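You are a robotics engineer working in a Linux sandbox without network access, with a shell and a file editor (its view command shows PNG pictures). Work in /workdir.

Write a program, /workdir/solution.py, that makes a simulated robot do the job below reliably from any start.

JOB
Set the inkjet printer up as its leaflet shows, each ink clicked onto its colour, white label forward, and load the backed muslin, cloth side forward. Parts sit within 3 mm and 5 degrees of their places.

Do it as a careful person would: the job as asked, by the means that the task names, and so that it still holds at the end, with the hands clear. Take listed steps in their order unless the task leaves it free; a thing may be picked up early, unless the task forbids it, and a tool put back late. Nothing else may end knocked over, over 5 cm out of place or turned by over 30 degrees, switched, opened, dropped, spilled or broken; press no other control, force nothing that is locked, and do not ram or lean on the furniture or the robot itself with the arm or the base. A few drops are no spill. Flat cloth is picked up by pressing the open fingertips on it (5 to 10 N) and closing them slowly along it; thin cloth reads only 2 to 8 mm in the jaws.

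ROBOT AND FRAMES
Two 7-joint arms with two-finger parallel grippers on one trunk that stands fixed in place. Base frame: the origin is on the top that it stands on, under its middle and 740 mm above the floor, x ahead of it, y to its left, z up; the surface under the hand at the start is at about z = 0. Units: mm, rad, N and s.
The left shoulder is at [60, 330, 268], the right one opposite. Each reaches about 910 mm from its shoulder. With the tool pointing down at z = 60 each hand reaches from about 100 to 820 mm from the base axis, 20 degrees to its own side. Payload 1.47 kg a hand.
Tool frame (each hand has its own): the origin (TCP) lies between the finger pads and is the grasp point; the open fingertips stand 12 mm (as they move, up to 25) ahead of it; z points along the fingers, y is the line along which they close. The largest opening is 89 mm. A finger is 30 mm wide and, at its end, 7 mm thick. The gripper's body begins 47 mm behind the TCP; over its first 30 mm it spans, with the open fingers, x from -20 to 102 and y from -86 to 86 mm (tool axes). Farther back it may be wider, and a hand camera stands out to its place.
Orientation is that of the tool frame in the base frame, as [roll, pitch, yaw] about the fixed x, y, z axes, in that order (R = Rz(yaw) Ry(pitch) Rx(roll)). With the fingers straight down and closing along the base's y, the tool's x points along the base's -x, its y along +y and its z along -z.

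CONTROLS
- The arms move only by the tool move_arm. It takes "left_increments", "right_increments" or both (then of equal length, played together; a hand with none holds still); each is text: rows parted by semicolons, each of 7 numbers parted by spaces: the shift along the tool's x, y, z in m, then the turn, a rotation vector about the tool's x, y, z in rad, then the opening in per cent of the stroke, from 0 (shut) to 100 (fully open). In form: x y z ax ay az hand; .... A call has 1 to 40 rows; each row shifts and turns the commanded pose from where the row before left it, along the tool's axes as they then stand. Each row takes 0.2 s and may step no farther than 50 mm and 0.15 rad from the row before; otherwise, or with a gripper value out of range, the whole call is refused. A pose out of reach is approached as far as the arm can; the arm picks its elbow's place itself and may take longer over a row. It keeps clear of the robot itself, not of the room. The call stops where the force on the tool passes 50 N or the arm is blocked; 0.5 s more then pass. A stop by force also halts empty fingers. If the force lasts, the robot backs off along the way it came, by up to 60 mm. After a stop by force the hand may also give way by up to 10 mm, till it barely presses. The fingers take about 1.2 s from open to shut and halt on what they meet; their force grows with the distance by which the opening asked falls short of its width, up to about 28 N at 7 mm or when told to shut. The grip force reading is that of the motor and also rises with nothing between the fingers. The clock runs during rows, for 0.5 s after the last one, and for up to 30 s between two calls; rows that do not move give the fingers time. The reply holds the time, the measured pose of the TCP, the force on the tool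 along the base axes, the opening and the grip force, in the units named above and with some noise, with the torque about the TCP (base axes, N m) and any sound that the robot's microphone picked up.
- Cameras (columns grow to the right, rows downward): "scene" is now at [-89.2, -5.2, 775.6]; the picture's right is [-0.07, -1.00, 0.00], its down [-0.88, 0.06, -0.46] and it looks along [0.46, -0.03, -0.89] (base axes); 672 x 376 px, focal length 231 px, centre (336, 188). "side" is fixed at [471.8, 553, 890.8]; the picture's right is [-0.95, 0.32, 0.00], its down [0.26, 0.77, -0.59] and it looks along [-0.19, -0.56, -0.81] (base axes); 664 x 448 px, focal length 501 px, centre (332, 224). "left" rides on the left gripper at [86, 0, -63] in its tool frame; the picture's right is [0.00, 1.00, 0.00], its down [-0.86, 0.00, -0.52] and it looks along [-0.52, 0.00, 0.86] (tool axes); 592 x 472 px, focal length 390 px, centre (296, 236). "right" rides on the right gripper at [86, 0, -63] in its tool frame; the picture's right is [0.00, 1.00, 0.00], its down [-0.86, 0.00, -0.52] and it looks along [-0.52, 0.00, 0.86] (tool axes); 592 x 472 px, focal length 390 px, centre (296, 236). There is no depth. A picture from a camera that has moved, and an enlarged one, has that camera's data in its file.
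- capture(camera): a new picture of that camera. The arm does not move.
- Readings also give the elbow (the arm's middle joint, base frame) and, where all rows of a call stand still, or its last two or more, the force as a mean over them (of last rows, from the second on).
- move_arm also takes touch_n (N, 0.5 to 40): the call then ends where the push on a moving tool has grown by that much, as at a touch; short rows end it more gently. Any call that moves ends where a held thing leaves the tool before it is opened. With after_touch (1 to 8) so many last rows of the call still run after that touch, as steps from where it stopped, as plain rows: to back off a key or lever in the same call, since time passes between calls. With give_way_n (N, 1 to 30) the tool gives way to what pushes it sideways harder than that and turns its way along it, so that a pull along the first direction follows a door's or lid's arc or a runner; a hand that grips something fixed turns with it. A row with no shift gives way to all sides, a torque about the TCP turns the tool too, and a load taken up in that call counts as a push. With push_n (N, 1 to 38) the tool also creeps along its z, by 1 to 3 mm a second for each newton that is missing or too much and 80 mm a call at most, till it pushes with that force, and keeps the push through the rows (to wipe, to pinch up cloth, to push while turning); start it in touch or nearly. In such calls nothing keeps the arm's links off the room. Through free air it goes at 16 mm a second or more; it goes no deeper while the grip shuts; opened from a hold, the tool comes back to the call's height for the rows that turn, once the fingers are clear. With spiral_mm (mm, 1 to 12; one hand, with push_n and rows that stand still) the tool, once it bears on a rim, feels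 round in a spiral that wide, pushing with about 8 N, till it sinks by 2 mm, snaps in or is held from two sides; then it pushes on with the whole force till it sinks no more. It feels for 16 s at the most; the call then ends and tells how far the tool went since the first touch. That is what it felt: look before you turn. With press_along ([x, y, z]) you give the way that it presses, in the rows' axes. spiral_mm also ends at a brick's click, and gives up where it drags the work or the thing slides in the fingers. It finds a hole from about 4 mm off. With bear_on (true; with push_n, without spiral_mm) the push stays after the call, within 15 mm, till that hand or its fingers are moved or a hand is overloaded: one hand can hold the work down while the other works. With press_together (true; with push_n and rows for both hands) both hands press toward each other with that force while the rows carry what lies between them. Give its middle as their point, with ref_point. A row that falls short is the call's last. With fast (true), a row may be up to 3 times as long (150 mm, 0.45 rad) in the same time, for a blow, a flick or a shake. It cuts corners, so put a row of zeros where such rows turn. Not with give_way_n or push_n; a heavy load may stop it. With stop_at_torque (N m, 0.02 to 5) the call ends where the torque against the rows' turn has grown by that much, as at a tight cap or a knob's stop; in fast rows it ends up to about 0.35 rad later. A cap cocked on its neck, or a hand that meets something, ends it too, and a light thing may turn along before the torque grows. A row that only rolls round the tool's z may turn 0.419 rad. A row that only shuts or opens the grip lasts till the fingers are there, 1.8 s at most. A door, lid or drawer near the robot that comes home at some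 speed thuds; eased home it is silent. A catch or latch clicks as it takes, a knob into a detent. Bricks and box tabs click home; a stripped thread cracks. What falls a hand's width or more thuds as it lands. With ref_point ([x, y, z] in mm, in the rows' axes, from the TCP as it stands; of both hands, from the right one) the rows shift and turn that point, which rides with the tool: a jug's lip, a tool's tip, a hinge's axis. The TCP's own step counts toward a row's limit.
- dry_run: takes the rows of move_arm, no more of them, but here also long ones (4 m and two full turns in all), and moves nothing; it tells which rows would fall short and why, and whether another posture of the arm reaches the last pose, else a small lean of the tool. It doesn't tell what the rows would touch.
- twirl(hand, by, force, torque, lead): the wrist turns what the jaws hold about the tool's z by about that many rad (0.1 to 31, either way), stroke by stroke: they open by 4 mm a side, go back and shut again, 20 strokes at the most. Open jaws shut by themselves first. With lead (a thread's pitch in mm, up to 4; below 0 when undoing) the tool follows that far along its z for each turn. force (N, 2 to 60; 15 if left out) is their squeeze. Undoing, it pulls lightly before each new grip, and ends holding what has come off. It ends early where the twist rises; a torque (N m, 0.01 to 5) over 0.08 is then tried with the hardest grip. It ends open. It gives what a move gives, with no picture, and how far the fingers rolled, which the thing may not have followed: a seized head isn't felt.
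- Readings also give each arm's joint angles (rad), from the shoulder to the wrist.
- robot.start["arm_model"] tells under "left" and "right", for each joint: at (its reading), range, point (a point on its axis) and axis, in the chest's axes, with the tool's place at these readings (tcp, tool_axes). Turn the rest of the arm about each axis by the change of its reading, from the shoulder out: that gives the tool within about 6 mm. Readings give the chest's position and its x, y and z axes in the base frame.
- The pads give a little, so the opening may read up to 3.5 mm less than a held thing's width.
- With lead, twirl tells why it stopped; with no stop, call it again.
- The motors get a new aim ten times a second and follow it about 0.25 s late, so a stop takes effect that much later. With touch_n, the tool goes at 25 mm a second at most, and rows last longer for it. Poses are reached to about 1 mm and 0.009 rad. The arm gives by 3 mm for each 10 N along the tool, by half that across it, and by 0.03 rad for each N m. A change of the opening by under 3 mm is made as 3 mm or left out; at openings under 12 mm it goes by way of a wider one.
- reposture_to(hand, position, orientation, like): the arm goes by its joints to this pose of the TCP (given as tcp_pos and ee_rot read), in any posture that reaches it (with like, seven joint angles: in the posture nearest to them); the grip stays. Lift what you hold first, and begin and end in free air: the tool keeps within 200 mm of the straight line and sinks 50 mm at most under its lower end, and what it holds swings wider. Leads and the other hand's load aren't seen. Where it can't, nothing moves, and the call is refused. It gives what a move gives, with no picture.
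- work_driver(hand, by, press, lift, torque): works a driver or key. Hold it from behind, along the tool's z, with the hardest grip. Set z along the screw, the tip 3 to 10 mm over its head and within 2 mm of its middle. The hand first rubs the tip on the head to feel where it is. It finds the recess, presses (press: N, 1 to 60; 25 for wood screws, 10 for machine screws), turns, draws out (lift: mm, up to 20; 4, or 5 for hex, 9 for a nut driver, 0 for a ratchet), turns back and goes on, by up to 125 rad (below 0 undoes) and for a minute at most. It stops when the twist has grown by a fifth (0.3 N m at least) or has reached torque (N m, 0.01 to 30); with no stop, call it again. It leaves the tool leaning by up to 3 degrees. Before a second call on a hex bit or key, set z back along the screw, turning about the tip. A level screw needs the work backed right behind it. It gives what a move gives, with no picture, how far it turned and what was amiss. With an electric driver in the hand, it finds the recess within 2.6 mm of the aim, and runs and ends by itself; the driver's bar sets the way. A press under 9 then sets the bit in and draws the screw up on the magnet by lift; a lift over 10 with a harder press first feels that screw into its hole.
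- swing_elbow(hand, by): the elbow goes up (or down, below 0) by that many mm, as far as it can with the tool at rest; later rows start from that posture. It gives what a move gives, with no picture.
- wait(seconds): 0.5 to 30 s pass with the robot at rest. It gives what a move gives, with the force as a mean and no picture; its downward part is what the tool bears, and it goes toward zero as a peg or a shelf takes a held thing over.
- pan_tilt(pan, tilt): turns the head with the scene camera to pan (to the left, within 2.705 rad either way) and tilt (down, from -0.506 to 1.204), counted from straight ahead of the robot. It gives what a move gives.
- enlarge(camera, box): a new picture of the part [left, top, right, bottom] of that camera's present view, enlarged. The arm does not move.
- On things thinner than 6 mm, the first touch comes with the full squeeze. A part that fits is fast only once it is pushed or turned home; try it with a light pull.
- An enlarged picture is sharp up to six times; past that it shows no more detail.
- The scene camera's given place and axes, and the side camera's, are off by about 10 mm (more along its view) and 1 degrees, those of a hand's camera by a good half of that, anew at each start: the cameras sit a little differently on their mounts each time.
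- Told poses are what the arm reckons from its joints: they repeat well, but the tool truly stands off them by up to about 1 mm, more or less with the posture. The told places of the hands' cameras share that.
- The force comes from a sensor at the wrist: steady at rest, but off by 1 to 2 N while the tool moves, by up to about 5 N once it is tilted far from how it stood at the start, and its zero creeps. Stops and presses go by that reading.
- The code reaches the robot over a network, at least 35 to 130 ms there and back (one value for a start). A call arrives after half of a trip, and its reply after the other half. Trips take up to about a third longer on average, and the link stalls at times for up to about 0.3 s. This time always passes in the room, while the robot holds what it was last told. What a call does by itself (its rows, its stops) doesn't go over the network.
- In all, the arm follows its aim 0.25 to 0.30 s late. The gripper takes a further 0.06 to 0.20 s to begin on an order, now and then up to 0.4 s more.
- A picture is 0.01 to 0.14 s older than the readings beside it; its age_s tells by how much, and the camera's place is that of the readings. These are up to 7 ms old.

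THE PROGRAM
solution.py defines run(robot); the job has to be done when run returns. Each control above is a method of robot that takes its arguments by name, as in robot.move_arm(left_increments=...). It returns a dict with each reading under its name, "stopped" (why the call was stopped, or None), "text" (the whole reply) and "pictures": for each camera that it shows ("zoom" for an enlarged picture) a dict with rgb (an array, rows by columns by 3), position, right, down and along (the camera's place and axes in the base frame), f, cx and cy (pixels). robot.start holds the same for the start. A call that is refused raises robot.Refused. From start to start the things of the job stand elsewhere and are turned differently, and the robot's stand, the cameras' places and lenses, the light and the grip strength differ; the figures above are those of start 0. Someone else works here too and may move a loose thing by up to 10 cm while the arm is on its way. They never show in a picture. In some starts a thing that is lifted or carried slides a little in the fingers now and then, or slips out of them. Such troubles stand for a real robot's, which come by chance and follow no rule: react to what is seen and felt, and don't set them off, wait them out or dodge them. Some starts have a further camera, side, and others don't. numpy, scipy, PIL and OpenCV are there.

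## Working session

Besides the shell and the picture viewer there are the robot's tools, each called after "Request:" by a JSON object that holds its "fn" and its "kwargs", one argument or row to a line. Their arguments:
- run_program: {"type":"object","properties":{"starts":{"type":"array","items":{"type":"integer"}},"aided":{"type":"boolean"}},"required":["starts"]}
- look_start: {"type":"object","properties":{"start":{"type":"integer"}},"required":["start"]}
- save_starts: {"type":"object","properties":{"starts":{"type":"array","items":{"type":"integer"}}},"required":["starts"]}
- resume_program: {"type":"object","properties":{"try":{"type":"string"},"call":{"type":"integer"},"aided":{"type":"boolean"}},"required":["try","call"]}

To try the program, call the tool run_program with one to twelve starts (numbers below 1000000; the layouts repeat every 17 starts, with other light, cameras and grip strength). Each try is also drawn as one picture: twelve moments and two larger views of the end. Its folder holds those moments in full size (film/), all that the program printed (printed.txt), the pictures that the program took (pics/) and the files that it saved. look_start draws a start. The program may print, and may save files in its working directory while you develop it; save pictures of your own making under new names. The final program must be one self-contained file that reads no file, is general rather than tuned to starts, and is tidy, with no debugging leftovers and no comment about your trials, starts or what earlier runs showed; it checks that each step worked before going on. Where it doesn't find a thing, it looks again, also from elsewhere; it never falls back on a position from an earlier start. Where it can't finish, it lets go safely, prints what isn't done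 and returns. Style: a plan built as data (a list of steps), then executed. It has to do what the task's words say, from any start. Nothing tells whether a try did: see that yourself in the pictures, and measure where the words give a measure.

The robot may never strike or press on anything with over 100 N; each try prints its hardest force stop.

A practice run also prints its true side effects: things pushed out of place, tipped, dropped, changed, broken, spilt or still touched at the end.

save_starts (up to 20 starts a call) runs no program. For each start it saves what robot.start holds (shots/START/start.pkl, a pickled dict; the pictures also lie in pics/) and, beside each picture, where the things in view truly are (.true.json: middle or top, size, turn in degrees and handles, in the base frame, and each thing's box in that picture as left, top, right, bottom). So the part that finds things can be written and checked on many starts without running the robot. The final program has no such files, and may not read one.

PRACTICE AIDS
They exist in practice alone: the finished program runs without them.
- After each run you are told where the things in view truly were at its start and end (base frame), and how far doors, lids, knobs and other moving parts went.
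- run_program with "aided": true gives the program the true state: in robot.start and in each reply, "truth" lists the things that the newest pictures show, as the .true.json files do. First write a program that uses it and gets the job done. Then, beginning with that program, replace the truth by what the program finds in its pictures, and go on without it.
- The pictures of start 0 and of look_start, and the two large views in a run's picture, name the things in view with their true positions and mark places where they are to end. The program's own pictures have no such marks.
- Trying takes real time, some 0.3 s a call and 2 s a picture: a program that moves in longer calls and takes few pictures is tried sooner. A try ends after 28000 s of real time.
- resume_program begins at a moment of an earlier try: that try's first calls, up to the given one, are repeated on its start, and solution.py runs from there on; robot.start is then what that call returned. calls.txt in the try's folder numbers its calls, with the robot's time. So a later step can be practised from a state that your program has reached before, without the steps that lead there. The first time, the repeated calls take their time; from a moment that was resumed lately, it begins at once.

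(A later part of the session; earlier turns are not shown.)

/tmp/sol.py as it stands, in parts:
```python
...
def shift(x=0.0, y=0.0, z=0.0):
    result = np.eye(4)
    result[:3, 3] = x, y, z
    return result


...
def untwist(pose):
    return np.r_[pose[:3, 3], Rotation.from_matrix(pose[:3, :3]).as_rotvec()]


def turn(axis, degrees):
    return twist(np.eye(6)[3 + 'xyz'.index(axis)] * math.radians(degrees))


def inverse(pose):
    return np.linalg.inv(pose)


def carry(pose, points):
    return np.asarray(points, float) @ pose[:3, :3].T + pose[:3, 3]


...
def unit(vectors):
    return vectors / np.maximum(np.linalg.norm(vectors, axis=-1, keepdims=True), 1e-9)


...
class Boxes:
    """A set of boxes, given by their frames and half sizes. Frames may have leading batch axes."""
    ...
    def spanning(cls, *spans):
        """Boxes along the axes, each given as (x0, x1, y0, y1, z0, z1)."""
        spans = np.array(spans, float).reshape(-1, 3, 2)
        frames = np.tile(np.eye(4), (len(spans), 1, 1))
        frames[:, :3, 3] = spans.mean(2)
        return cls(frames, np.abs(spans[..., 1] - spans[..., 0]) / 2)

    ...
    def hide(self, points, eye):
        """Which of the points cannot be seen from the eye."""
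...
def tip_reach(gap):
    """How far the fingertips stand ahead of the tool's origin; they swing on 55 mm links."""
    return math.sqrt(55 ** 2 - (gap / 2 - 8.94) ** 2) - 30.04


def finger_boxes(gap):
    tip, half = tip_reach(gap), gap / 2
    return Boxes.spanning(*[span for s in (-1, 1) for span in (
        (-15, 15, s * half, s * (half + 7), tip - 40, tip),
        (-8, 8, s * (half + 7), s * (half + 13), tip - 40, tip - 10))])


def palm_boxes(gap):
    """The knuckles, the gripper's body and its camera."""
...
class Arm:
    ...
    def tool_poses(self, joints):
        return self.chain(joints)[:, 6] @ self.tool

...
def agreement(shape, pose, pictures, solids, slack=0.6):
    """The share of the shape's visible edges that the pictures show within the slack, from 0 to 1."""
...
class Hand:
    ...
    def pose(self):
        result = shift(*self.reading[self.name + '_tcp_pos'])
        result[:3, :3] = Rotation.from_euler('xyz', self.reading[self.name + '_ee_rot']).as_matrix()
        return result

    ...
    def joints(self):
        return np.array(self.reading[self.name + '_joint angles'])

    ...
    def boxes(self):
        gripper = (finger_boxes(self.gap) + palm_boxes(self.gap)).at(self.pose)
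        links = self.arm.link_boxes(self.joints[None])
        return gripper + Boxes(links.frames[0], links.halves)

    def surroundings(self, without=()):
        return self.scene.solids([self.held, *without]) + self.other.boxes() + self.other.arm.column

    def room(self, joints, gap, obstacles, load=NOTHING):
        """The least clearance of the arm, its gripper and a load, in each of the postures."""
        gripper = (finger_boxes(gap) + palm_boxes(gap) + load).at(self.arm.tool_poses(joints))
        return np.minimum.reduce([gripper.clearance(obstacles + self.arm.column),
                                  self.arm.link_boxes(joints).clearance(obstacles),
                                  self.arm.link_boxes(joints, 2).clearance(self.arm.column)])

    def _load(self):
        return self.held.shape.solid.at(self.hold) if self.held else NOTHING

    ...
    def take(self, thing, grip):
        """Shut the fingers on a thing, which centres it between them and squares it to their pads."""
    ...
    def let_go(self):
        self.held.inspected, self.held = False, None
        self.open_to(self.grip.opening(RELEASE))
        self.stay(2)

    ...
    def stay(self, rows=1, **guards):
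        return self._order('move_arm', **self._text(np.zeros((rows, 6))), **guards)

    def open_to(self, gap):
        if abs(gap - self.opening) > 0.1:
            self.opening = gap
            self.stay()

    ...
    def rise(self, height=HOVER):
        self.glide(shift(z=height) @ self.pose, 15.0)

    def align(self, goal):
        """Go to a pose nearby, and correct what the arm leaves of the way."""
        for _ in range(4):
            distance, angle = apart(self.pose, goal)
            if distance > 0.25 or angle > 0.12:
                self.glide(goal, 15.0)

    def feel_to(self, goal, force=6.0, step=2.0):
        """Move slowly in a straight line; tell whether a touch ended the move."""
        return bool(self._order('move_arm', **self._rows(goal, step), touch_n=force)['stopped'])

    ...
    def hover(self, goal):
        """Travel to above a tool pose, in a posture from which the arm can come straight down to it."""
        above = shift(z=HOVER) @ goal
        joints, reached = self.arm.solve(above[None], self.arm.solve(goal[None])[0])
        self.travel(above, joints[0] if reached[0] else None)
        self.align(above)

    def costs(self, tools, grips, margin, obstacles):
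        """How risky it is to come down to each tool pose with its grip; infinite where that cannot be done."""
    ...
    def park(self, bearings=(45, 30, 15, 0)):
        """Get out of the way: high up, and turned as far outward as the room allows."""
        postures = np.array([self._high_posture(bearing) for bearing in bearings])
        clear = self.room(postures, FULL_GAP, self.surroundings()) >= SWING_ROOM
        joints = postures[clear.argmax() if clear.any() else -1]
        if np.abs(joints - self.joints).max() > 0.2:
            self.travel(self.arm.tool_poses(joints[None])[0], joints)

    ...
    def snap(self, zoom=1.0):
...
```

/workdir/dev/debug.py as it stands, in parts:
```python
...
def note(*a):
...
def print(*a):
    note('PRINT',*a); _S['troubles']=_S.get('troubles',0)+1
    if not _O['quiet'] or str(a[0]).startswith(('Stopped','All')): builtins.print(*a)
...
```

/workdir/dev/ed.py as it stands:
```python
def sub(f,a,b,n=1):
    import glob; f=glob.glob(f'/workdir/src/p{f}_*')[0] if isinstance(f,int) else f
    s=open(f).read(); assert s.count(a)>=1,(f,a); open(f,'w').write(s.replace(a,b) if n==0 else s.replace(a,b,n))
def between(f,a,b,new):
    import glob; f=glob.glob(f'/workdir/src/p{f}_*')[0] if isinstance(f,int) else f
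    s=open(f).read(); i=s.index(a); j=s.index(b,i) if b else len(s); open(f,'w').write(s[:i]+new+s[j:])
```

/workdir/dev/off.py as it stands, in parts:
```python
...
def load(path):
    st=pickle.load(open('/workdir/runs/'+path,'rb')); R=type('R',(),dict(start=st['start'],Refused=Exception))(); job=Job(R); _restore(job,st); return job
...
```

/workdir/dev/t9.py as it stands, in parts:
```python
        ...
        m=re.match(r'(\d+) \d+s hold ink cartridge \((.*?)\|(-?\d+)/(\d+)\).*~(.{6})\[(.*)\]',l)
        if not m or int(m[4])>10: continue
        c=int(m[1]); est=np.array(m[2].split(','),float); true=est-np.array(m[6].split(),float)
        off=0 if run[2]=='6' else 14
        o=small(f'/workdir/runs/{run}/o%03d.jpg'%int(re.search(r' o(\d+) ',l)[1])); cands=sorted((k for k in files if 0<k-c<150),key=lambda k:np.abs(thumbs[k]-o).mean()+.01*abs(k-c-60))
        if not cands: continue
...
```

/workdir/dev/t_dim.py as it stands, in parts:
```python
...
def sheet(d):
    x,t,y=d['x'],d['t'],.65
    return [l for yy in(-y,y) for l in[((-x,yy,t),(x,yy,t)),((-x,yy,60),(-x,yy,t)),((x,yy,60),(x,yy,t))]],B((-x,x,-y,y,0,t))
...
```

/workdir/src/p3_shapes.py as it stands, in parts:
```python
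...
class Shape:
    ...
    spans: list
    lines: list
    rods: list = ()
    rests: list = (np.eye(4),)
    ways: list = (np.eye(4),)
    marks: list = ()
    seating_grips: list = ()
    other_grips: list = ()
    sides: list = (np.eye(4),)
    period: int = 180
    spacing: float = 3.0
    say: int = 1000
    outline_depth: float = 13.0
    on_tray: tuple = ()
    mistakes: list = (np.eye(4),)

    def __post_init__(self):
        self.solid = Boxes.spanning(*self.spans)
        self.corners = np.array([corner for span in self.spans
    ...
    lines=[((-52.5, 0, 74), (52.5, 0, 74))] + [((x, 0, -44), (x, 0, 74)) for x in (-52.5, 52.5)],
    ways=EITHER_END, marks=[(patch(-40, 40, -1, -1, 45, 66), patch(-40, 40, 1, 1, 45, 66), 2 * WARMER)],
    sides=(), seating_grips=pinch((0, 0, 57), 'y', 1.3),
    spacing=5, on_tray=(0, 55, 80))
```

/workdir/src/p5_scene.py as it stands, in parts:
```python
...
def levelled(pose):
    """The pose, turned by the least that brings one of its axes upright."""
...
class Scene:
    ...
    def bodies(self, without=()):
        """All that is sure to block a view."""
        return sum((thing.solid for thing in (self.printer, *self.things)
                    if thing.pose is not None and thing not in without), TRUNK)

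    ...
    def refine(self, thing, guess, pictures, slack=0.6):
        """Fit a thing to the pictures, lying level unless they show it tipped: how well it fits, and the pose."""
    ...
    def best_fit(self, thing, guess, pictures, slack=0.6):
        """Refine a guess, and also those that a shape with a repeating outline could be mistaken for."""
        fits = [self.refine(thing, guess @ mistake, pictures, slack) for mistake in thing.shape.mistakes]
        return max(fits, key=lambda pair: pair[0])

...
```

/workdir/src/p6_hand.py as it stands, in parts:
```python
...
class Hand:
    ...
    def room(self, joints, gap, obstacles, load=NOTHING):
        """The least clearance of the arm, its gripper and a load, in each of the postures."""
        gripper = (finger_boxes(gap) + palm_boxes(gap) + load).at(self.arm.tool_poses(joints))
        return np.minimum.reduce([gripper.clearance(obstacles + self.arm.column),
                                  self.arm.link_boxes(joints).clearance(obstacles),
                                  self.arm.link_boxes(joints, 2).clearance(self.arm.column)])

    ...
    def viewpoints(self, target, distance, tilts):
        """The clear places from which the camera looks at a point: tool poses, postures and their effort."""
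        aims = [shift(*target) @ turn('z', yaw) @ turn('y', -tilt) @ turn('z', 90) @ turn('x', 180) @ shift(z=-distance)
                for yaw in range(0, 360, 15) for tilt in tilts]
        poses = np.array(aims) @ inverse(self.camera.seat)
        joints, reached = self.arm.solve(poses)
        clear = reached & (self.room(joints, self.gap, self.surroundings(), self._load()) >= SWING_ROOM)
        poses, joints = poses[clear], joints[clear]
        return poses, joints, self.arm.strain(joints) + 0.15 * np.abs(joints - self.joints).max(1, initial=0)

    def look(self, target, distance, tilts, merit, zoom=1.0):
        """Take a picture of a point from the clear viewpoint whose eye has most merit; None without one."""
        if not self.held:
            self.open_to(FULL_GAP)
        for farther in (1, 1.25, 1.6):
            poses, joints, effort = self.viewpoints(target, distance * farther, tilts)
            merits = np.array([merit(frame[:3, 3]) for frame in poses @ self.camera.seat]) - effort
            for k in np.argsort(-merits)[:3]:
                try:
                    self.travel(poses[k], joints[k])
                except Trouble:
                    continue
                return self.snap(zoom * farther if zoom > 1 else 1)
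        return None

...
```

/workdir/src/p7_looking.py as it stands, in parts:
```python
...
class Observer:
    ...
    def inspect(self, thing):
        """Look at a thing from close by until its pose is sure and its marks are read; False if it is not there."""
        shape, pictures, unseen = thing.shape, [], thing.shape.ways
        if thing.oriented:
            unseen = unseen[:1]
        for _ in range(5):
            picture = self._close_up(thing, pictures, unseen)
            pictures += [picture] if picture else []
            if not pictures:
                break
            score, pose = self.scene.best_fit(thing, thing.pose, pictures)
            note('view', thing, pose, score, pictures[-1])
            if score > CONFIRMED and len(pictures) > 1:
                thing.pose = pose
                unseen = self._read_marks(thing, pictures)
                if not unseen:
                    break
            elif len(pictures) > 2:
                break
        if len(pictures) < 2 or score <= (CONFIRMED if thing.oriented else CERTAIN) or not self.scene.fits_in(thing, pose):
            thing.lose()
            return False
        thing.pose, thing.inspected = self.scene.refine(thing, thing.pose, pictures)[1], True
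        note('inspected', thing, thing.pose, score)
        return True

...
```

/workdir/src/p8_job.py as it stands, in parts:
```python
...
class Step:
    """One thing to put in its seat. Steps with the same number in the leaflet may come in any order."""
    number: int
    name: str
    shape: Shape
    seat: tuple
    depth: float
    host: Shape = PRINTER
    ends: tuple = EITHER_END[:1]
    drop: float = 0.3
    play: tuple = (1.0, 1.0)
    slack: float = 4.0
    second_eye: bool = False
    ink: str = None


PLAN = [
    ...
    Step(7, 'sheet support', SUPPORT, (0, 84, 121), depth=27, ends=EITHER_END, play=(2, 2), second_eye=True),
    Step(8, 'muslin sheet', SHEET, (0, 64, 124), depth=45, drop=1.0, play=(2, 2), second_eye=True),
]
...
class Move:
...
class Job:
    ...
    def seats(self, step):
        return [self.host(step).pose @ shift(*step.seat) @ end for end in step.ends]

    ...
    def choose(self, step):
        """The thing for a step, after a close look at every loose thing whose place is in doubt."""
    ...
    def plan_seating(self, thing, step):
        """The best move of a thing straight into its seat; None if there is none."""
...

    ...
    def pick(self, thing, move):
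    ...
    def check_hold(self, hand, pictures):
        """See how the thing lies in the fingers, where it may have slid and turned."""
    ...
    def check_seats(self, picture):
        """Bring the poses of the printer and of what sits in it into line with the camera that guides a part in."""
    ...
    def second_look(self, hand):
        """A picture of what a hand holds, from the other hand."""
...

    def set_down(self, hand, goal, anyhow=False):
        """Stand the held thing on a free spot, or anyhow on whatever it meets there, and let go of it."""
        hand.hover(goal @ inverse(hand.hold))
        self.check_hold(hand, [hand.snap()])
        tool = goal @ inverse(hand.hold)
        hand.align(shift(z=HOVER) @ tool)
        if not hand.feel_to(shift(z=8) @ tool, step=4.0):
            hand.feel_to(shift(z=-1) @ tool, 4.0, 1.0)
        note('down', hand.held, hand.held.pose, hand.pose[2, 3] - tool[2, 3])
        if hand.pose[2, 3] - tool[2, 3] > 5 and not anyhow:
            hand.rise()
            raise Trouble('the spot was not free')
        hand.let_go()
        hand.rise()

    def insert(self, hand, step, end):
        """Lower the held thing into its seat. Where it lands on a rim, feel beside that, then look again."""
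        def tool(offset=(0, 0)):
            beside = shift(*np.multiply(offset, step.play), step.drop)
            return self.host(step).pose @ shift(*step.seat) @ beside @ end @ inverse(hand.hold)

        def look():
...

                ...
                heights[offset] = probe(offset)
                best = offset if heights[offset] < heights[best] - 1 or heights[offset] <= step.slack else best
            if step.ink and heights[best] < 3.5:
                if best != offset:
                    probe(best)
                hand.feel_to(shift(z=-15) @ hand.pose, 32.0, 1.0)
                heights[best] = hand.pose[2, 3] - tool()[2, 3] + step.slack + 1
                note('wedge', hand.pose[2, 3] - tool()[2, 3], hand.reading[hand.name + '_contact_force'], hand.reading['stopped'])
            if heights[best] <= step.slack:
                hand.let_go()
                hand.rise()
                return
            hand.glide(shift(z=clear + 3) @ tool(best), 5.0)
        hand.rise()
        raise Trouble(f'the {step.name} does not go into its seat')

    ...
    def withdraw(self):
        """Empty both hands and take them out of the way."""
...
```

View /workdir/view/m.png

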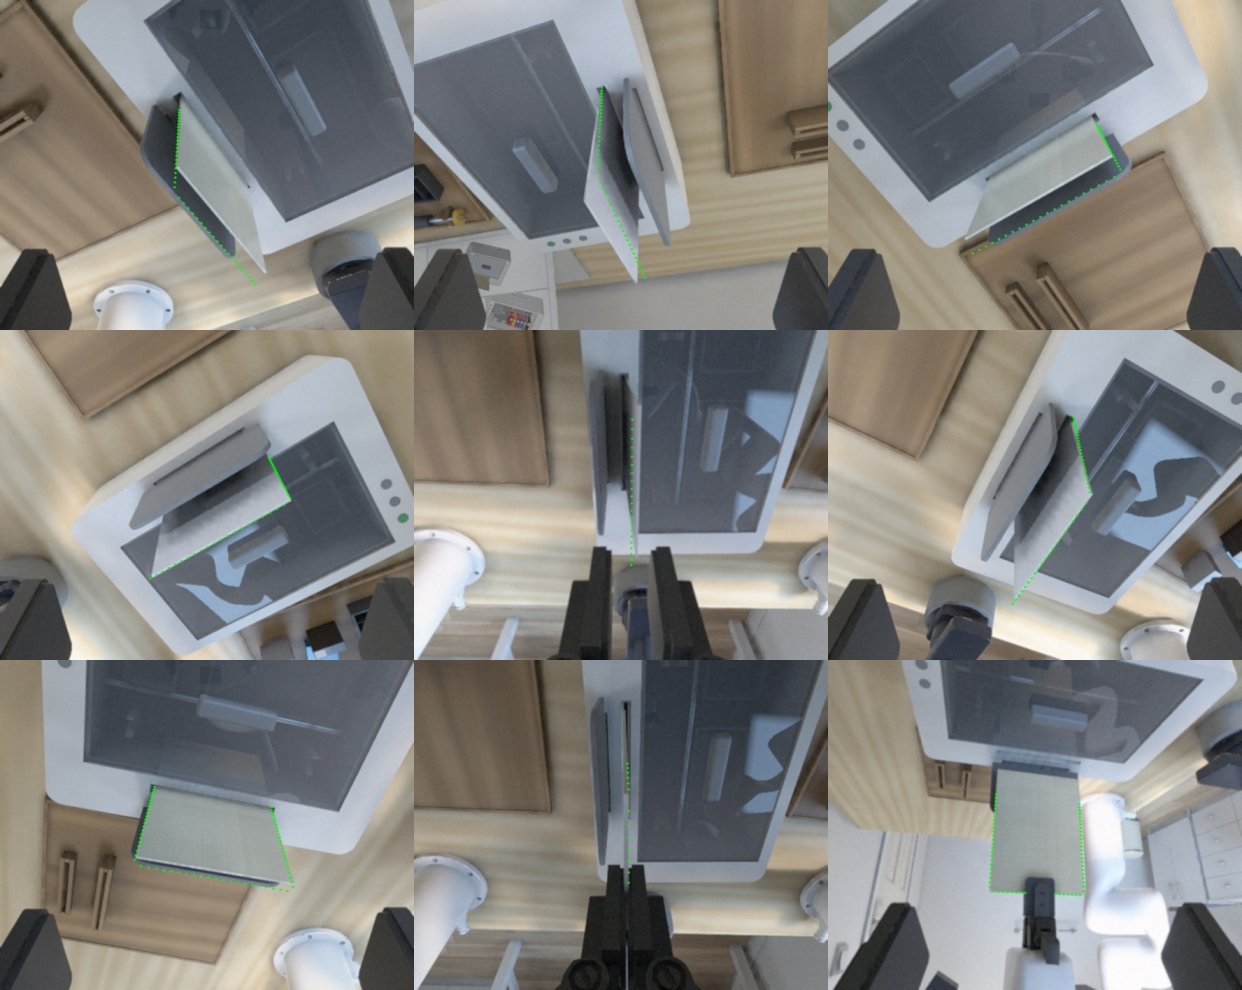

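```bash
cd /workdir; ls runs/018_start17/pics | tail -32 | grep -v json | tr '\n' ' '; python3 - <<'EOF'
import json,glob
f=sorted(glob.glob('/workdir/shots/*/pics/*true.json'))[0]
d=json.load(open(f)); 
for t in (d if isinstance(d,list) else d.get('things',d)):
    if 'muslin' in str(t) or 'support' in str(t) or 'inkjet' in str(t): print(t)
EOF
cat dev/lib.py | head -30
```

```text
329_left.png 347_left.png 350_right.png 370_zoom.png 373_zoom.png 377_zoom.png 380_zoom.png 391_right.png 398_zoom.png 401_zoom.png 407_zoom.png 410_zoom.png 417_zoom.png 420_zoom.png 426_zoom.png 429_zoom.png {'name': 'inkjet printer', 'centre': [305.0, -24.0, 48.0], 'size': [290.0, 195.0, 95.0], 'yaw': 2.0, 'tilt': 0, 'foot_top_z': [0.0, 95.0], 'box': [152, 0, 422, 192]}
{'name': 'sheet support', 'centre': [445.0, 261.0, 59.0], 'size': [120.0, 4.0, 105.0], 'yaw': -91.0, 'tilt': 0, 'foot_top_z': [6.0, 111.0], 'box': [503, 154, 592, 195]}
{'name': 'backed muslin sheet', 'centre': [397.0, 262.0, 80.0], 'size': [105.0, 1.0, 148.0], 'yaw': -91.0, 'tilt': 2, 'foot_top_z': [6.0, 154.0], 'box': [523, 111, 592, 152]}
import pickle,glob,time,sys,os
for f in sorted(glob.glob('/workdir/src/p*.py')): exec(compile(open(f).read(),f,'exec'))
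np.set_printoptions(suppress=True,precision=2,linewidth=200)
def rpose(r,h):
    P=shift(*r[h+'_tcp_pos']); P[:3,:3]=Rotation.from_euler('xyz',r[h+'_ee_rot']).as_matrix(); return P
def dataset(k):
    D=pickle.load(open(sorted(glob.glob(f'/workdir/runs/*_start{k}/data.pkl'))[-1],'rb')); s=D['start']
    cams={h:Camera(inverse(rpose(s,h))@camera_frame(s['pictures'][h])) for h in HANDS}; arms={h:Arm(s,h) for h in HANDS}; out=[]
    for d in D['pics']:
        h=d['hand']; r=d['reading']; g=r[h+'_finger_gap']
        p=Picture(d,cams[h],finger_boxes(g).grown(1.5).at(rpose(r,h))+arms['left'].column+arms['right'].column); p.tag=d['tag']; p.hand=h; p.raw=d['rgb']; out.append(p)
    return out,cams,D['truth']
def tpose(t): return shift(*t['centre'])@turn('z',t['yaw'])
def yaw(P): return math.degrees(math.atan2(P[1,0],P[0,0]))
def overlay(p,items,solids=NOTHING,crop=None,scale=1.0,gamma=.7):
    im=(255*(np.asarray(p.raw if hasattr(p,'raw') else p.rgb)[...,::-1]/255.)**gamma).astype(np.uint8); o=np.zeros(2)
    if crop is not None:
        c,w=crop; c=p.project(np.array([c],float))[0]; w=w*p.focal/np.linalg.norm(p.eye-crop[0]); scale=scale/(2*w); o=c-w
        im=cv2.warpAffine(im,np.array([[scale,0,-o[0]*scale],[0,scale,-o[1]*scale]]),(int(round(2*w*scale)),)*2,flags=cv2.INTER_CUBIC)
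    else: im=cv2.warpAffine(im,np.array([[scale,0,0],[0,scale,0.]]),tuple((p.size*scale).astype(int)),flags=cv2.INTER_CUBIC)
    for sh,P in items:
        pts=visible_edges(sh,P,p,solids)[0]
        for u in (p.project(carry(P,pts))-o)*scale: cv2.circle(im,tuple(int(round(v*16)) for v in u),14,(0,255,0),-1,cv2.LINE_AA,4)
    return im
def show(ims,cols,name='/workdir/view/m.png'):
    h=max(i.shape[0] for i in ims);w=max(i.shape[1] for i in ims); M=np.zeros((h*((len(ims)+cols-1)//cols),w*cols,3),np.uint8)
    for k,i in enumerate(ims): M[k//cols*h:,k%cols*w:][:i.shape[0],:i.shape[1]]=i
    cv2.imwrite(name,M)
SETS=[17,18,19,20,21,22,23,24,25,26]
```

```bash
cd /workdir; grep -n "STATE\|REFUSED" runs/018_start17/log.txt | cut -c1-80; ls runs/018_start17/state*; sed -n '280,290p' runs/018_start17/calls.txt
cat > dev/hook.py <<'EOF'
sc=job.scene; sheet=[t for t in sc.things if t.shape is SHEET][0]; step=PLAN[-1]
for t in sc.things: t.inspected=True
L=job.hands['left']; R=job.hands['right']
P=sc.printer.pose
def truth(h):
    o=robot.capture(camera=h.name)
    return [(t['centre'],t['tilt'],t['foot_top_z']) for t in o['truth'] if 'muslin' in t['name']]
def measure(tag):
    h=L; ps=[]
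    mid=carry(P,(0,64,150))
    for side in ((-1,-0.5),(1,-0.5),(1,0.05)):
        want=carry(P,(200*side[0],64+200*side[1],330))
        ps.append(h.look(mid,260,(30,40,50),lambda eye,want=want:-np.linalg.norm(eye-want)/30))
    best=[]
    for a in (-4,-2,0,2,4):
        g=P@shift(0,64,50)@turn('x',a)@shift(z=74)
        p=fit(SHEET,g,ps,sc.bodies([sheet]),(3,3,0.3,0.05,0.01,0.01),P,(4,2,1.5,1)); best.append((agreement(SHEET,p,ps,sc.bodies([sheet])),p))
    s,p=max(best,key=lambda b:b[0]); q=inverse(P)@p
    note('meas',sheet,p,s,*ps); note(tag,untwist(q),'bottom',carry(q,(0,0,-74)),truth(h))
    sheet.pose=p
pic=L.look(carry(P,(0,64,95)),170,(0,5),lambda eye:-abs(carry(inverse(P),eye)[1]-64)/5,zoom=2.0)
cv2.imwrite('slot.png',(255*(pic.rgb[...,::-1]/255.)**.5).astype(np.uint8))
for b,lean in ((0,0),(1.0,1.0),(-1.0,-1.0),(2,0),(-2,0)):
    grip=SHEET.seating_grips
    move=job.plan_seating(sheet,step)
    if move is None:
        gs=SHEET.seating_grips; move=Move(L,gs[0] if np.isfinite(L.costs((shift(z=30)@sheet.pose@gs[0].pose)[None],gs[:1],8,NOTHING))[0] else gs[1],None,0)
    h=move.hand; h.other.park(); h.open_to(14); h.hover(sheet.pose@move.grip.pose); h.feel_to(sheet.pose@move.grip.pose,step=3.0); h.take(sheet,move.grip); h.rise()
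    goal=P@shift(0,64+b,51)@turn('x',-lean)@shift(z=74)
    h.hover(goal@inverse(h.hold))
    job.check_hold(h,[h.snap()]+job.second_look(h))
    h.align(shift(z=55)@goal@inverse(h.hold)); h.align(shift(z=50)@P@shift(0,64,124)@inverse(h.hold))
    h.feel_to(shift(z=20)@P@shift(0,64,124)@inverse(h.hold),4.0,2.0)
    t=h.feel_to(goal@inverse(h.hold),4.0,1.0); h.stay(3)
    note('placed',b,lean,t,untwist(inverse(P)@sheet.pose),h.reading[h.name+'_contact_force'],truth(h))
    h.let_go(); h.rise(); measure('result')
job.undone=[]
EOF
echo /workdir/runs/018_start17/state286.pkl > dev/resume.txt
```

```text
17:100 184s STATE cover
69:227 356s STATE cover
74:234 365s STATE sheet support
80:279 430s STATE sheet support
85:286 437s STATE muslin sheet
91:329 496s STATE muslin sheet
102:356 533s STATE muslin sheet
109:365 546s STATE muslin sheet
116:374 560s STATE muslin sheet
123:383 574s STATE muslin sheet
130:392 588s STATE muslin sheet
runs/018_start17/state100.pkl
runs/018_start17/state227.pkl
runs/018_start17/state234.pkl
runs/018_start17/state279.pkl
runs/018_start17/state286.pkl
runs/018_start17/state329.pkl
runs/018_start17/state356.pkl
runs/018_start17/state365.pkl
runs/018_start17/state374.pkl
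runs/018_start17/state383.pkl
runs/018_start17/state392.pkl
280 431.3 s move_arm
281 432.5 s reposture_to
282 433.6 s wait
283 433.6 s enlarge
284 436.2 s reposture_to
285 437.3 s wait
286 437.4 s enlarge
287 439.3 s move_arm
288 441.0 s reposture_to
289 442.1 s wait
290 442.9 s move_arm
```

Request:
{"fn": "resume_program", "kwargs": {
  "try": "018_start17",
  "call": 286,
  "aided": true
}}

```text
start 17: the program ran to its end; ended at 437 s after 0 calls; force stops 0; side effects: none; picture: runs/019_start17/film.png
truly, at the start (base frame, mm): inkjet printer middle [305.0, -24.0, 48.0], turned 2.0 degrees; feed roller middle [436.0, -333.0, 22.0], turned -95.0 degrees; waste ink pad middle [154.0, -418.0, 22.0], turned -153.0 degrees; print head middle [371.0, -287.0, 17.0], turned -95.0 degrees; printer cover middle [282.0, 264.0, 16.0], turned -91.0 degrees; sheet support middle [445.0, 261.0, 59.0], turned -91.0 degrees; backed muslin sheet middle [397.0, 262.0, 80.0], turned -91.0 degrees; black ink cartridge middle [306.0, -252.0, 26.0], turned -95.0 degrees; grey ink cartridge middle [239.0, -246.0, 26.0], turned -95.0 degrees; blue ink cartridge middle [291.0, -282.0, 13.0], turned 62.0 degrees; pink ink cartridge middle [254.0, -473.0, 7.0], turned -66.0 degrees; yellow ink cartridge middle [294.0, -391.0, 26.0], turned -95.0 degrees; red ink cartridge middle [222.0, -373.0, 13.0], turned 95.0 degrees; green t-shirt middle [326.0, -612.0, 32.0], its own corners (two of the hem, then the upper outer ends) [[331.0, -691.0, 1.0], [322.0, -619.0, 1.0], [424.0, -562.0, 1.0], [249.0, -667.0, 1.0]], the middle of its top edge [348.0, -528.0, 5.0], 20% lying open; printer cover board middle [340.0, 263.0, 17.0], turned -91.0 degrees; printer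 leaflet middle [605.0, -342.0, 133.0], turned -90.0 degrees
truly, at the end (base frame, mm): inkjet printer middle [305.0, -24.0, 48.0], turned 2.0 degrees; feed roller middle [436.0, -333.0, 22.0], turned -95.0 degrees; waste ink pad middle [154.0, -418.0, 22.0], turned -153.0 degrees; print head middle [371.0, -287.0, 17.0], turned -95.0 degrees; printer cover middle [306.0, -41.0, 100.0], turned -178.0 degrees; sheet support middle [302.0, 60.0, 121.0], turned 2.0 degrees; backed muslin sheet middle [397.0, 262.0, 80.0], turned -91.0 degrees; black ink cartridge middle [306.0, -252.0, 26.0], turned -95.0 degrees; grey ink cartridge middle [239.0, -246.0, 26.0], turned -95.0 degrees; blue ink cartridge middle [291.0, -282.0, 13.0], turned 62.0 degrees; pink ink cartridge middle [254.0, -473.0, 7.0], turned -66.0 degrees; yellow ink cartridge middle [294.0, -391.0, 26.0], turned -95.0 degrees; red ink cartridge middle [222.0, -373.0, 13.0], turned 95.0 degrees; green t-shirt middle [326.0, -612.0, 32.0], its own corners (two of the hem, then the upper outer ends) [[331.0, -691.0, 1.0], [322.0, -619.0, 1.0], [424.0, -562.0, 1.0], [249.0, -667.0, 1.0]], the middle of its top edge [348.0, -528.0, 5.0], 20% lying open; printer cover board middle [340.0, 263.0, 17.0], turned -91.0 degrees; ink tank board middle [332.0, -324.0, 15.0], turned -95.0 degrees
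CRASH File "<string>", line 21, in <module>
  File "/workdir/src/p6_hand.py", line 266, in look
    merits = np.array([merit(frame[:3, 3]) for frame in poses @ self.camera.seat]) - effort
                       ~~~~~^^^^^^^^^^^^^^
  File "<string>", line 21, in <lambda>
NameError: name 'P' is not defined
```

```bash
cd /workdir; sed -i 's/exec(open(.\/workdir\/dev\/hook.py.).read(),globals(),dict(job=job,robot=r))/exec(compile(open("\/workdir\/dev\/hook.py").read(),"hook","exec"),dict(globals(),job=job,robot=r))/' dev/debug.py; grep -c 'dict(globals(),job' dev/debug.py
```

```text
1
```

Request:
{"fn": "resume_program", "kwargs": {
  "try": "018_start17",
  "call": 286,
  "aided": true
}}

```text
start 17: the program ran to its end; ended at 445 s after 6 calls; force stops 0; side effects: none; picture: runs/020_start17/film.png
truly, at the start (base frame, mm): inkjet printer middle [305.0, -24.0, 48.0], turned 2.0 degrees; feed roller middle [436.0, -333.0, 22.0], turned -95.0 degrees; waste ink pad middle [154.0, -418.0, 22.0], turned -153.0 degrees; print head middle [371.0, -287.0, 17.0], turned -95.0 degrees; printer cover middle [282.0, 264.0, 16.0], turned -91.0 degrees; sheet support middle [445.0, 261.0, 59.0], turned -91.0 degrees; backed muslin sheet middle [397.0, 262.0, 80.0], turned -91.0 degrees; black ink cartridge middle [306.0, -252.0, 26.0], turned -95.0 degrees; grey ink cartridge middle [239.0, -246.0, 26.0], turned -95.0 degrees; blue ink cartridge middle [291.0, -282.0, 13.0], turned 62.0 degrees; pink ink cartridge middle [254.0, -473.0, 7.0], turned -66.0 degrees; yellow ink cartridge middle [294.0, -391.0, 26.0], turned -95.0 degrees; red ink cartridge middle [222.0, -373.0, 13.0], turned 95.0 degrees; green t-shirt middle [326.0, -612.0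, 32.0], its own corners (two of the hem, then the upper outer ends) [[331.0, -691.0, 1.0], [322.0, -619.0, 1.0], [424.0, -562.0, 1.0], [249.0, -667.0, 1.0]], the middle of its top edge [348.0, -528.0, 5.0], 20% lying open; printer cover board middle [340.0, 263.0, 17.0], turned -91.0 degrees; printer leaflet middle [605.0, -342.0, 133.0], turned -90.0 degrees
truly, at the end (base frame, mm): inkjet printer middle [305.0, -24.0, 48.0], turned 2.0 degrees; feed roller middle [436.0, -333.0, 22.0], turned -95.0 degrees; waste ink pad middle [154.0, -418.0, 22.0], turned -153.0 degrees; print head middle [371.0, -287.0, 17.0], turned -95.0 degrees; printer cover middle [306.0, -41.0, 100.0], turned -178.0 degrees; sheet support middle [332.0, 90.0, 77.0], turned 17.0 degrees; backed muslin sheet middle [397.0, 262.0, 80.0], turned -91.0 degrees; black ink cartridge middle [306.0, -252.0, 26.0], turned -95.0 degrees; grey ink cartridge middle [239.0, -246.0, 26.0], turned -95.0 degrees; blue ink cartridge middle [291.0, -282.0, 13.0], turned 62.0 degrees; pink ink cartridge middle [254.0, -473.0, 7.0], turned -66.0 degrees; yellow ink cartridge middle [294.0, -391.0, 26.0], turned -95.0 degrees; red ink cartridge middle [222.0, -373.0, 13.0], turned 95.0 degrees; printer cover board middle [340.0, 263.0, 17.0], turned -91.0 degrees; green t-shirt middle [326.0, -612.0, 32.0], its own corners (two of the hem, then the upper outer ends) [[331.0, -691.0, 1.0], [322.0, -619.0, 1.0], [424.0, -562.0, 1.0], [249.0, -667.0, 1.0]], the middle of its top edge [348.0, -528.0, 5.0], 20% lying open; ink tank board middle [332.0, -324.0, 15.0], turned -95.0 degrees
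CRASH ~^^^^^^
  File "/workdir/src/p6_hand.py", line 139, in _check_arrival
    raise Trouble(f'the {self.name} hand fell short: {self.reading["stopped"]}')
<run_path>.Trouble: the left hand fell short: stopped in row 3 (left hand): the held thing left the tool; the commanded pose is now the measured one
```

```bash
cd /workdir; cut -c1-220 runs/020_start17/log.txt | head -50
```

```text
292 445s EVENT move_arm stopped in row 3 (left hand): the held thing left the tool; the commanded pose is now the measured one None
292 445s CRASH
Traceback (most recent call last):
  File "/workdir/dev/debug.py", line 71, in run
    if os.path.exists('/workdir/dev/hook.py'): exec(compile(open("/workdir/dev/hook.py").read(),"hook","exec"),dict(globals(),job=job,robot=r))
                                               ~~~~^^^^^^^^^^^^^^^^^^^^^^^^^^^^^^^^^^^^^^^^^^^^^^^^^^^^^^^^^^^^^^^^^^^^^^^^^^^^^^^^^^^^^^^^^^^^
  File "hook", line 28, in <module>
  File "/workdir/src/p6_hand.py", line 210, in hover
    self.travel(above, joints[0] if reached[0] else None)
    ~~~~~~~~~~~^^^^^^^^^^^^^^^^^^^^^^^^^^^^^^^^^^^^^^^^^^
  File "/workdir/src/p6_hand.py", line 200, in travel
    self.glide(first[1])
    ~~~~~~~~~~^^^^^^^^^^
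  File "/workdir/src/p6_hand.py", line 117, in glide
    self._check_arrival(goal)
    ~~~~~~~~~~~~~~~~~~~^^^^^^
  File "/workdir/src/p6_hand.py", line 139, in _check_arrival
    raise Trouble(f'the {self.name} hand fell short: {self.reading["stopped"]}')
<run_path>.Trouble: the left hand fell short: stopped in row 3 (left hand): the held thing left the tool; the commanded pose is now the measured one
292 445s END cpu 0.10
```

View /workdir/runs/020_start17/slot.png

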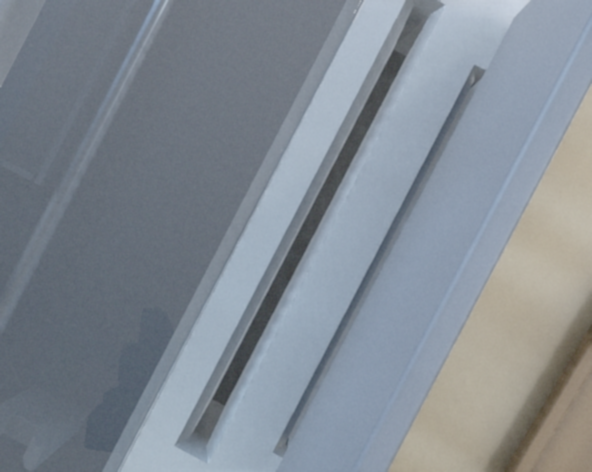

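```bash
cd /workdir; cat > /tmp/e.py <<'EOF'
import sys; sys.path.insert(0,'dev')
from ed import *
sub(6,'''        """The least clearance of the arm, its gripper and a load, in each of the postures."""
        gripper = (finger_boxes(gap) + palm_boxes(gap) + load).at(self.arm.tool_poses(joints))
''','''        """The least clearance of the arm, its gripper with the space in its jaws, and a load, in each of the postures."""
        jaws = Boxes.spanning((-15, 15, -gap / 2, gap / 2, -47, tip_reach(gap)))
        gripper = (finger_boxes(gap) + jaws + palm_boxes(gap) + load).at(self.arm.tool_poses(joints))
''')
sub(6,'''        if not self.held:
            self.open_to(FULL_GAP)
        for farther''','''        if not self.held and self.room(self.joints[None], FULL_GAP, self.surroundings())[0] > 5:
            self.open_to(FULL_GAP)
        for farther''')
sub(6,'''                    continue
                return self.snap(''','''                    continue
                if not self.held:
                    self.open_to(FULL_GAP)
                return self.snap(''')
sub(6,'''        clear = reached & (self.room(joints, self.gap, self.surroundings(), self._load()) >= SWING_ROOM)''','''        gap = self.gap if self.held else FULL_GAP
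        clear = reached & (self.room(joints, gap, self.surroundings(), self._load()) >= SWING_ROOM)''')
EOF
python3 /tmp/e.py; grep -n "look(" src/*.py | cut -c1-140; sed -i '/^pic=L.look/d; /^cv2.imwrite/d' dev/hook.py
```

```text
src/p6_hand.py:262:    def look(self, target, distance, tilts, merit, zoom=1.0):
src/p7_looking.py:35:        picture = hand.look(target, distance, tilts, lambda eye: -angle_between(bearing(target, eye), wanted) / 45)
src/p7_looking.py:117:            picture = hand.look(middle, distance, (10, 22, 34, 46), lambda eye: merit(eye, hand.arm.column),
src/p8_job.py:238:    def second_look(self, hand):
src/p8_job.py:243:        picture = hand.other.look(pose[:3, 3], 330, (40, 55, 70), lambda eye: 2 * abs(unit(eye - pose[:3, 3]) @ broad)
src/p8_job.py:269:        def look():
src/p8_job.py:270:            pictures = [hand.snap()] + (self.second_look(hand) if step.second_eye else [])
src/p8_job.py:282:        look()
src/p8_job.py:289:                look()
```

Request:
{"fn": "resume_program", "kwargs": {
  "try": "018_start17",
  "call": 286,
  "aided": true
}}

```text
start 17: the program ran to its end; ended at 811 s after 279 calls; force stops 0; side effects: none; picture: runs/021_start17/film.png
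truly, at the start (base frame, mm): inkjet printer middle [305.0, -24.0, 48.0], turned 2.0 degrees; feed roller middle [436.0, -333.0, 22.0], turned -95.0 degrees; waste ink pad middle [154.0, -418.0, 22.0], turned -153.0 degrees; print head middle [371.0, -287.0, 17.0], turned -95.0 degrees; printer cover middle [282.0, 264.0, 16.0], turned -91.0 degrees; sheet support middle [445.0, 261.0, 59.0], turned -91.0 degrees; backed muslin sheet middle [397.0, 262.0, 80.0], turned -91.0 degrees; black ink cartridge middle [306.0, -252.0, 26.0], turned -95.0 degrees; grey ink cartridge middle [239.0, -246.0, 26.0], turned -95.0 degrees; blue ink cartridge middle [291.0, -282.0, 13.0], turned 62.0 degrees; pink ink cartridge middle [254.0, -473.0, 7.0], turned -66.0 degrees; yellow ink cartridge middle [294.0, -391.0, 26.0], turned -95.0 degrees; red ink cartridge middle [222.0, -373.0, 13.0], turned 95.0 degrees; green t-shirt middle [326.0, -612.0, 32.0], its own corners (two of the hem, then the upper outer ends) [[331.0, -691.0, 1.0], [322.0, -619.0, 1.0], [424.0, -562.0, 1.0], [249.0, -667.0, 1.0]], the middle of its top edge [348.0, -528.0, 5.0], 20% lying open; printer cover board middle [340.0, 263.0, 17.0], turned -91.0 degrees; printer leaflet middle [605.0, -342.0, 133.0], turned -90.0 degrees
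truly, at the end (base frame, mm): inkjet printer middle [305.0, -24.0, 48.0], turned 2.0 degrees; feed roller middle [436.0, -333.0, 22.0], turned -95.0 degrees; waste ink pad middle [154.0, -418.0, 22.0], turned -153.0 degrees; print head middle [371.0, -287.0, 17.0], turned -95.0 degrees; printer cover middle [306.0, -41.0, 100.0], turned -178.0 degrees; sheet support middle [302.0, 60.0, 121.0], turned 2.0 degrees; backed muslin sheet middle [304.0, 43.0, 124.0], turned 2.0 degrees; black ink cartridge middle [306.0, -252.0, 26.0], turned -95.0 degrees; grey ink cartridge middle [239.0, -246.0, 26.0], turned -95.0 degrees; blue ink cartridge middle [291.0, -282.0, 13.0], turned 62.0 degrees; pink ink cartridge middle [254.0, -473.0, 7.0], turned -66.0 degrees; yellow ink cartridge middle [294.0, -391.0, 26.0], turned -95.0 degrees; red ink cartridge middle [222.0, -373.0, 13.0], turned 95.0 degrees; green t-shirt middle [326.0, -612.0, 32.0], its own corners (two of the hem, then the upper outer ends) [[331.0, -691.0, 1.0], [322.0, -619.0, 1.0], [424.0, -562.0, 1.0], [249.0, -667.0, 1.0]], the middle of its top edge [348.0, -528.0, 5.0], 20% lying open; ink tank board middle [332.0, -324.0, 15.0], turned -95.0 degrees
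```

```bash
cd /workdir; cut -c1-220 runs/021_start17/log.txt | head -50
```

```text
310 471s hold muslin sheet (306.5,42.0,193.5|2/0) 0.68 o1 o2 [1.6 0.2 -1.1|0.0 -0.4 -0.0] ~backed[ 0.53 0.04 -0.5 ]
322 488s placed 0 0 False [-0.4 64.4 124.9|0.1 -0.2 0.2] [-0.8, 0.3, -0.9] [([304.0, 42.0, 125.0], 0, [51.0, 199.0])]
335 504s meas muslin sheet (305.0,43.5,124.0|2/0) 0.84 o3 o4 o5 ~backed[ 1.02 1.49 -0.03]
336 504s result [0.1 65.9 124.0|0.0 -0.1 0.1] bottom [ 0.23 65.93 49.97] [([304.0, 42.0, 124.0], 0, [50.0, 198.0])]
364 542s hold muslin sheet (302.9,43.3,188.6|2/1) 0.51 o6 o7 [-0.9 0.3 -6.7|0.0 -0.5 0.0] ~backed[-1.14 0.28 -0.35]
376 554s placed 1.00 1.00 True [-0.2 64.3 168.8|-0.1 0.0 0.2] [-0.1, -0.6, 0.2] [([305.0, 41.0, 169.0], 0, [95.0, 243.0])]
395 583s meas muslin sheet (302.1,44.1,124.1|2/1) 0.76 o8 o9 o10 ~backed[1.14 2.12 0.07]
396 583s result [-2.7 66.6 124.1|-0.7 -0.1 -0.3] bottom [-2.6 65.66 50.08] [([301.0, 42.0, 124.0], 1, [50.0, 198.0])]
425 624s hold muslin sheet (305.0,39.6,194.4|2/1) 0.65 o11 o12 [-0.3 -0.1 -0.4|-0.0 -0.3 0.0] ~backed[ 0.02 0.58 -0.6 ]
437 641s placed -1.00 -1.00 True [0.5 62.1 130.6|0.6 -0.2 -0.0] [-0.9, 0.2, -1.1] [([305.0, 40.0, 124.0], 1, [50.0, 198.0])]
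450 656s meas muslin sheet (305.8,43.1,124.0|2/0) 0.83 o13 o14 o15 ~backed[ 0.84 2.12 -0.01]
451 656s result [0.9 65.5 124.0|-0.4 0.1 -0.1] bottom [ 0.87 64.93 50. ] [([305.0, 41.0, 124.0], 0, [50.0, 198.0])]
479 693s hold muslin sheet (304.2,44.1,198.5|2/0) 0.45 o16 o17 [-0.7 0.6 3.4|-0.0 -0.5 -0.0] ~backed[0.2 1.07 3.52]
491 709s placed 2 0 True [0.1 65.4 128.3|-0.1 0.2 -0.0] [0.9, -0.9, 1.5] [([305.0, 42.0, 125.0], 1, [50.0, 200.0])]
507 734s meas muslin sheet (304.4,36.5,123.9|2/4) 0.75 o18 o19 o20 ~backed[ 0.38 0.5 -0.14]
508 734s result [-0.8 58.9 123.9|4.0 -0.1 -0.1] bottom [-0.66 64.02 50.03] [([304.0, 36.0, 124.0], 4, [50.0, 198.0])]
537 774s hold muslin sheet (305.9,39.5,195.8|2/0) 0.64 o21 o22 [0.4 -0.1 0.1|-0.0 -0.2 -0.0] ~backed[ 0.9 0.49 -0.23]
549 791s placed -2 0 False [0.1 62.3 124.0|0.3 -0.2 -0.0] [-0.9, 0.7, -0.3] [([304.0, 40.0, 124.0], 0, [50.0, 198.0])]
562 807s meas muslin sheet (305.6,44.9,123.9|1/2) 0.58 o23 o24 o25 ~backed[ 1.64 1.91 -0.13]
563 807s result [0.8 67.3 123.9|-1.7 0.2 -0.7] bottom [ 0.47 65.09 49.9 ] [([304.0, 43.0, 124.0], 2, [50.0, 198.0])]
565 811s PRINT undone []
565 811s END cpu 9.80
```

```bash
cd /workdir; cat > /tmp/e.py <<'EOF'
import sys; sys.path.insert(0,'dev')
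from ed import *
sub(3,"2 * WARMER)],\n    sides=(),","4 * WARMER)],\n    leans=[shift(z=-74) @ turn('x', angle) @ shift(z=74) for angle in (0, -2, 2, -4, 4)], sides=(),")
sub(3,"    sides: list = (np.eye(4),)\n","    sides: list = (np.eye(4),)\n    leans: list = ()\n")
sub(5,'''        fits = [self.refine(thing, guess @ mistake, pictures, slack) for mistake in thing.shape.mistakes]
''','''        shape, bodies = thing.shape, self.bodies([thing])
        fits = [self.refine(thing, guess @ mistake, pictures, slack) for mistake in shape.mistakes]
        for lean in shape.leans:
            pose = fit(shape, levelled(guess) @ lean, pictures, bodies, (4, 3, 0.5, 0.05, 0.01, 0.02), guess, (4, 2, 1.5, 1))
            fits.append((agreement(shape, pose, pictures, bodies, slack) + 0.05, pose))
''')
sub(7,'''        thing.pose, thing.inspected = self.scene.refine(thing, thing.pose, pictures)[1], True
''','''        if thing.outline is not shape:
            thing.pose = self.scene.refine(thing, thing.pose, pictures)[1]
        thing.inspected = True
''')
between(8,"    def second_look(","    def set_down(",'''    def second_look(self, hand):
        """A picture of what a hand holds from the other hand, placed by where it shows the printer."""
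        pose, printer = hand.held.pose, self.scene.printer
        broad = pose[:3, np.ptp(hand.held.shape.corners, axis=0).argmin()]
        outline, screens = carry(pose, hand.held.shape.corners), hand.boxes() + self.scene.bodies([hand.held])
        picture = hand.other.look(pose[:3, 3] - [0, 0, 30], 330, (40, 55, 70), lambda eye: 2 * abs(unit(eye - pose[:3, 3]) @ broad)
                                  - 4 * screens.hide(outline, eye).mean())
        hand.other.park()
        if not picture:
            return []
        bodies = self.scene.bodies([printer])
        shown = fit(PRINTER, printer.pose, [picture], bodies, (2, 2, 0.7, 0.002, 0.002, 0.006), reaches=(3.5, 2, 1.5, 1))
        score = agreement(PRINTER, shown, [picture], bodies)
        note('second', printer, shown, score, picture, untwist(inverse(printer.pose) @ shown))
        if score > SEEN:
            picture.told = printer.pose @ inverse(shown) @ picture.told
        return [picture]

''')
sub(8,'''            pictures = [hand.snap()] + (self.second_look(hand) if step.second_eye else [])
            self.check_hold(hand, pictures)
            self.check_seats(pictures[0])
''','''            picture = hand.snap()
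            self.check_seats(picture)
            self.check_hold(hand, [picture] + (self.second_look(hand) if step.second_eye else []))
''')
sub(8,'''            if heights[best] <= step.slack:
                hand.let_go()''','''            if heights[best] <= step.slack:
                if step.lean is not None:
                    hand.align(shift(z=3) @ tool(best, step.lean))
                    hand.feel_to(shift(z=-2.5) @ tool(best, step.lean), 3.0, 1.0)
                    note('lean', untwist(inverse(self.seats(step)[0]) @ hand.held.pose), hand.reading[hand.name + '_contact_force'], hand.reading['stopped'])
                hand.let_go()''')
sub(8,'''        def tool(offset=(0, 0)):''','''        def tool(offset=(0, 0), lean=np.eye(4)):''')
sub(8,"@ beside @ end @ inverse(hand.hold)","@ beside @ lean @ end @ inverse(hand.hold)")
sub(8,"    ink: str = None\n","    ink: str = None\n    lean: np.ndarray = None\n")
sub(8,"depth=45, drop=1.0, play=(2, 2), second_eye=True),","depth=45, drop=1.0, play=(2, 1.5), second_eye=True,\n         lean=shift(0, 1.5, -74) @ turn('x', -1) @ shift(z=74)),")
EOF
python3 /tmp/e.py
cat > dev/hook.py <<'EOF'
sc=job.scene; sheet=[t for t in sc.things if t.shape is SHEET][0]; step=PLAN[-1]
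for t in sc.things: t.inspected=True
sheet.inspected=False
for k in range(7):
    try:
        job.choose(step)
        q=inverse(sc.printer.pose)@sheet.pose; t=_S['truth']['backed muslin sheet']; note('RESULT',untwist(q),'bottom',carry(q,(0,0,-74)),t['centre'],t['tilt'])
        if k==6: break
        move=job.plan_seating(sheet,step); job.pick(sheet,move); job.insert(move.hand,step,np.eye(4))
    except Trouble as e: note('T',str(e)); job.withdraw()
job.undone=[]
EOF
```

```text
(no output)
```

Request:
{"fn": "resume_program", "kwargs": {
  "try": "018_start17",
  "call": 286,
  "aided": true
}}

```text
start 17: the program ran to its end; ended at 920 s after 336 calls; force stops 0; side effects: none; picture: runs/022_start17/film.png
truly, at the start (base frame, mm): inkjet printer middle [305.0, -24.0, 48.0], turned 2.0 degrees; feed roller middle [436.0, -333.0, 22.0], turned -95.0 degrees; waste ink pad middle [154.0, -418.0, 22.0], turned -153.0 degrees; print head middle [371.0, -287.0, 17.0], turned -95.0 degrees; printer cover middle [282.0, 264.0, 16.0], turned -91.0 degrees; sheet support middle [445.0, 261.0, 59.0], turned -91.0 degrees; backed muslin sheet middle [397.0, 262.0, 80.0], turned -91.0 degrees; black ink cartridge middle [306.0, -252.0, 26.0], turned -95.0 degrees; grey ink cartridge middle [239.0, -246.0, 26.0], turned -95.0 degrees; blue ink cartridge middle [291.0, -282.0, 13.0], turned 62.0 degrees; pink ink cartridge middle [254.0, -473.0, 7.0], turned -66.0 degrees; yellow ink cartridge middle [294.0, -391.0, 26.0], turned -95.0 degrees; red ink cartridge middle [222.0, -373.0, 13.0], turned 95.0 degrees; green t-shirt middle [326.0, -612.0, 32.0], its own corners (two of the hem, then the upper outer ends) [[331.0, -691.0, 1.0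], [322.0, -619.0, 1.0], [424.0, -562.0, 1.0], [249.0, -667.0, 1.0]], the middle of its top edge [348.0, -528.0, 5.0], 20% lying open; printer cover board middle [340.0, 263.0, 17.0], turned -91.0 degrees; printer leaflet middle [605.0, -342.0, 133.0], turned -90.0 degrees
truly, at the end (base frame, mm): inkjet printer middle [305.0, -24.0, 48.0], turned 2.0 degrees; feed roller middle [436.0, -333.0, 22.0], turned -95.0 degrees; waste ink pad middle [154.0, -418.0, 22.0], turned -153.0 degrees; print head middle [371.0, -287.0, 17.0], turned -95.0 degrees; printer cover middle [306.0, -41.0, 100.0], turned -178.0 degrees; sheet support middle [302.0, 60.0, 121.0], turned 2.0 degrees; backed muslin sheet middle [303.0, 43.0, 124.0], turned 2.0 degrees; black ink cartridge middle [306.0, -252.0, 26.0], turned -95.0 degrees; grey ink cartridge middle [239.0, -246.0, 26.0], turned -95.0 degrees; blue ink cartridge middle [291.0, -282.0, 13.0], turned 62.0 degrees; pink ink cartridge middle [254.0, -473.0, 7.0], turned -66.0 degrees; yellow ink cartridge middle [294.0, -391.0, 26.0], turned -95.0 degrees; red ink cartridge middle [222.0, -373.0, 13.0], turned 95.0 degrees; green t-shirt middle [326.0, -612.0, 32.0], its own corners (two of the hem, then the upper outer ends) [[331.0, -691.0, 1.0], [322.0, -619.0, 1.0], [424.0, -562.0, 1.0], [249.0, -667.0, 1.0]], the middle of its top edge [348.0, -528.0, 5.0], 20% lying open; ink tank board middle [332.0, -324.0, 15.0], turned -95.0 degrees
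```

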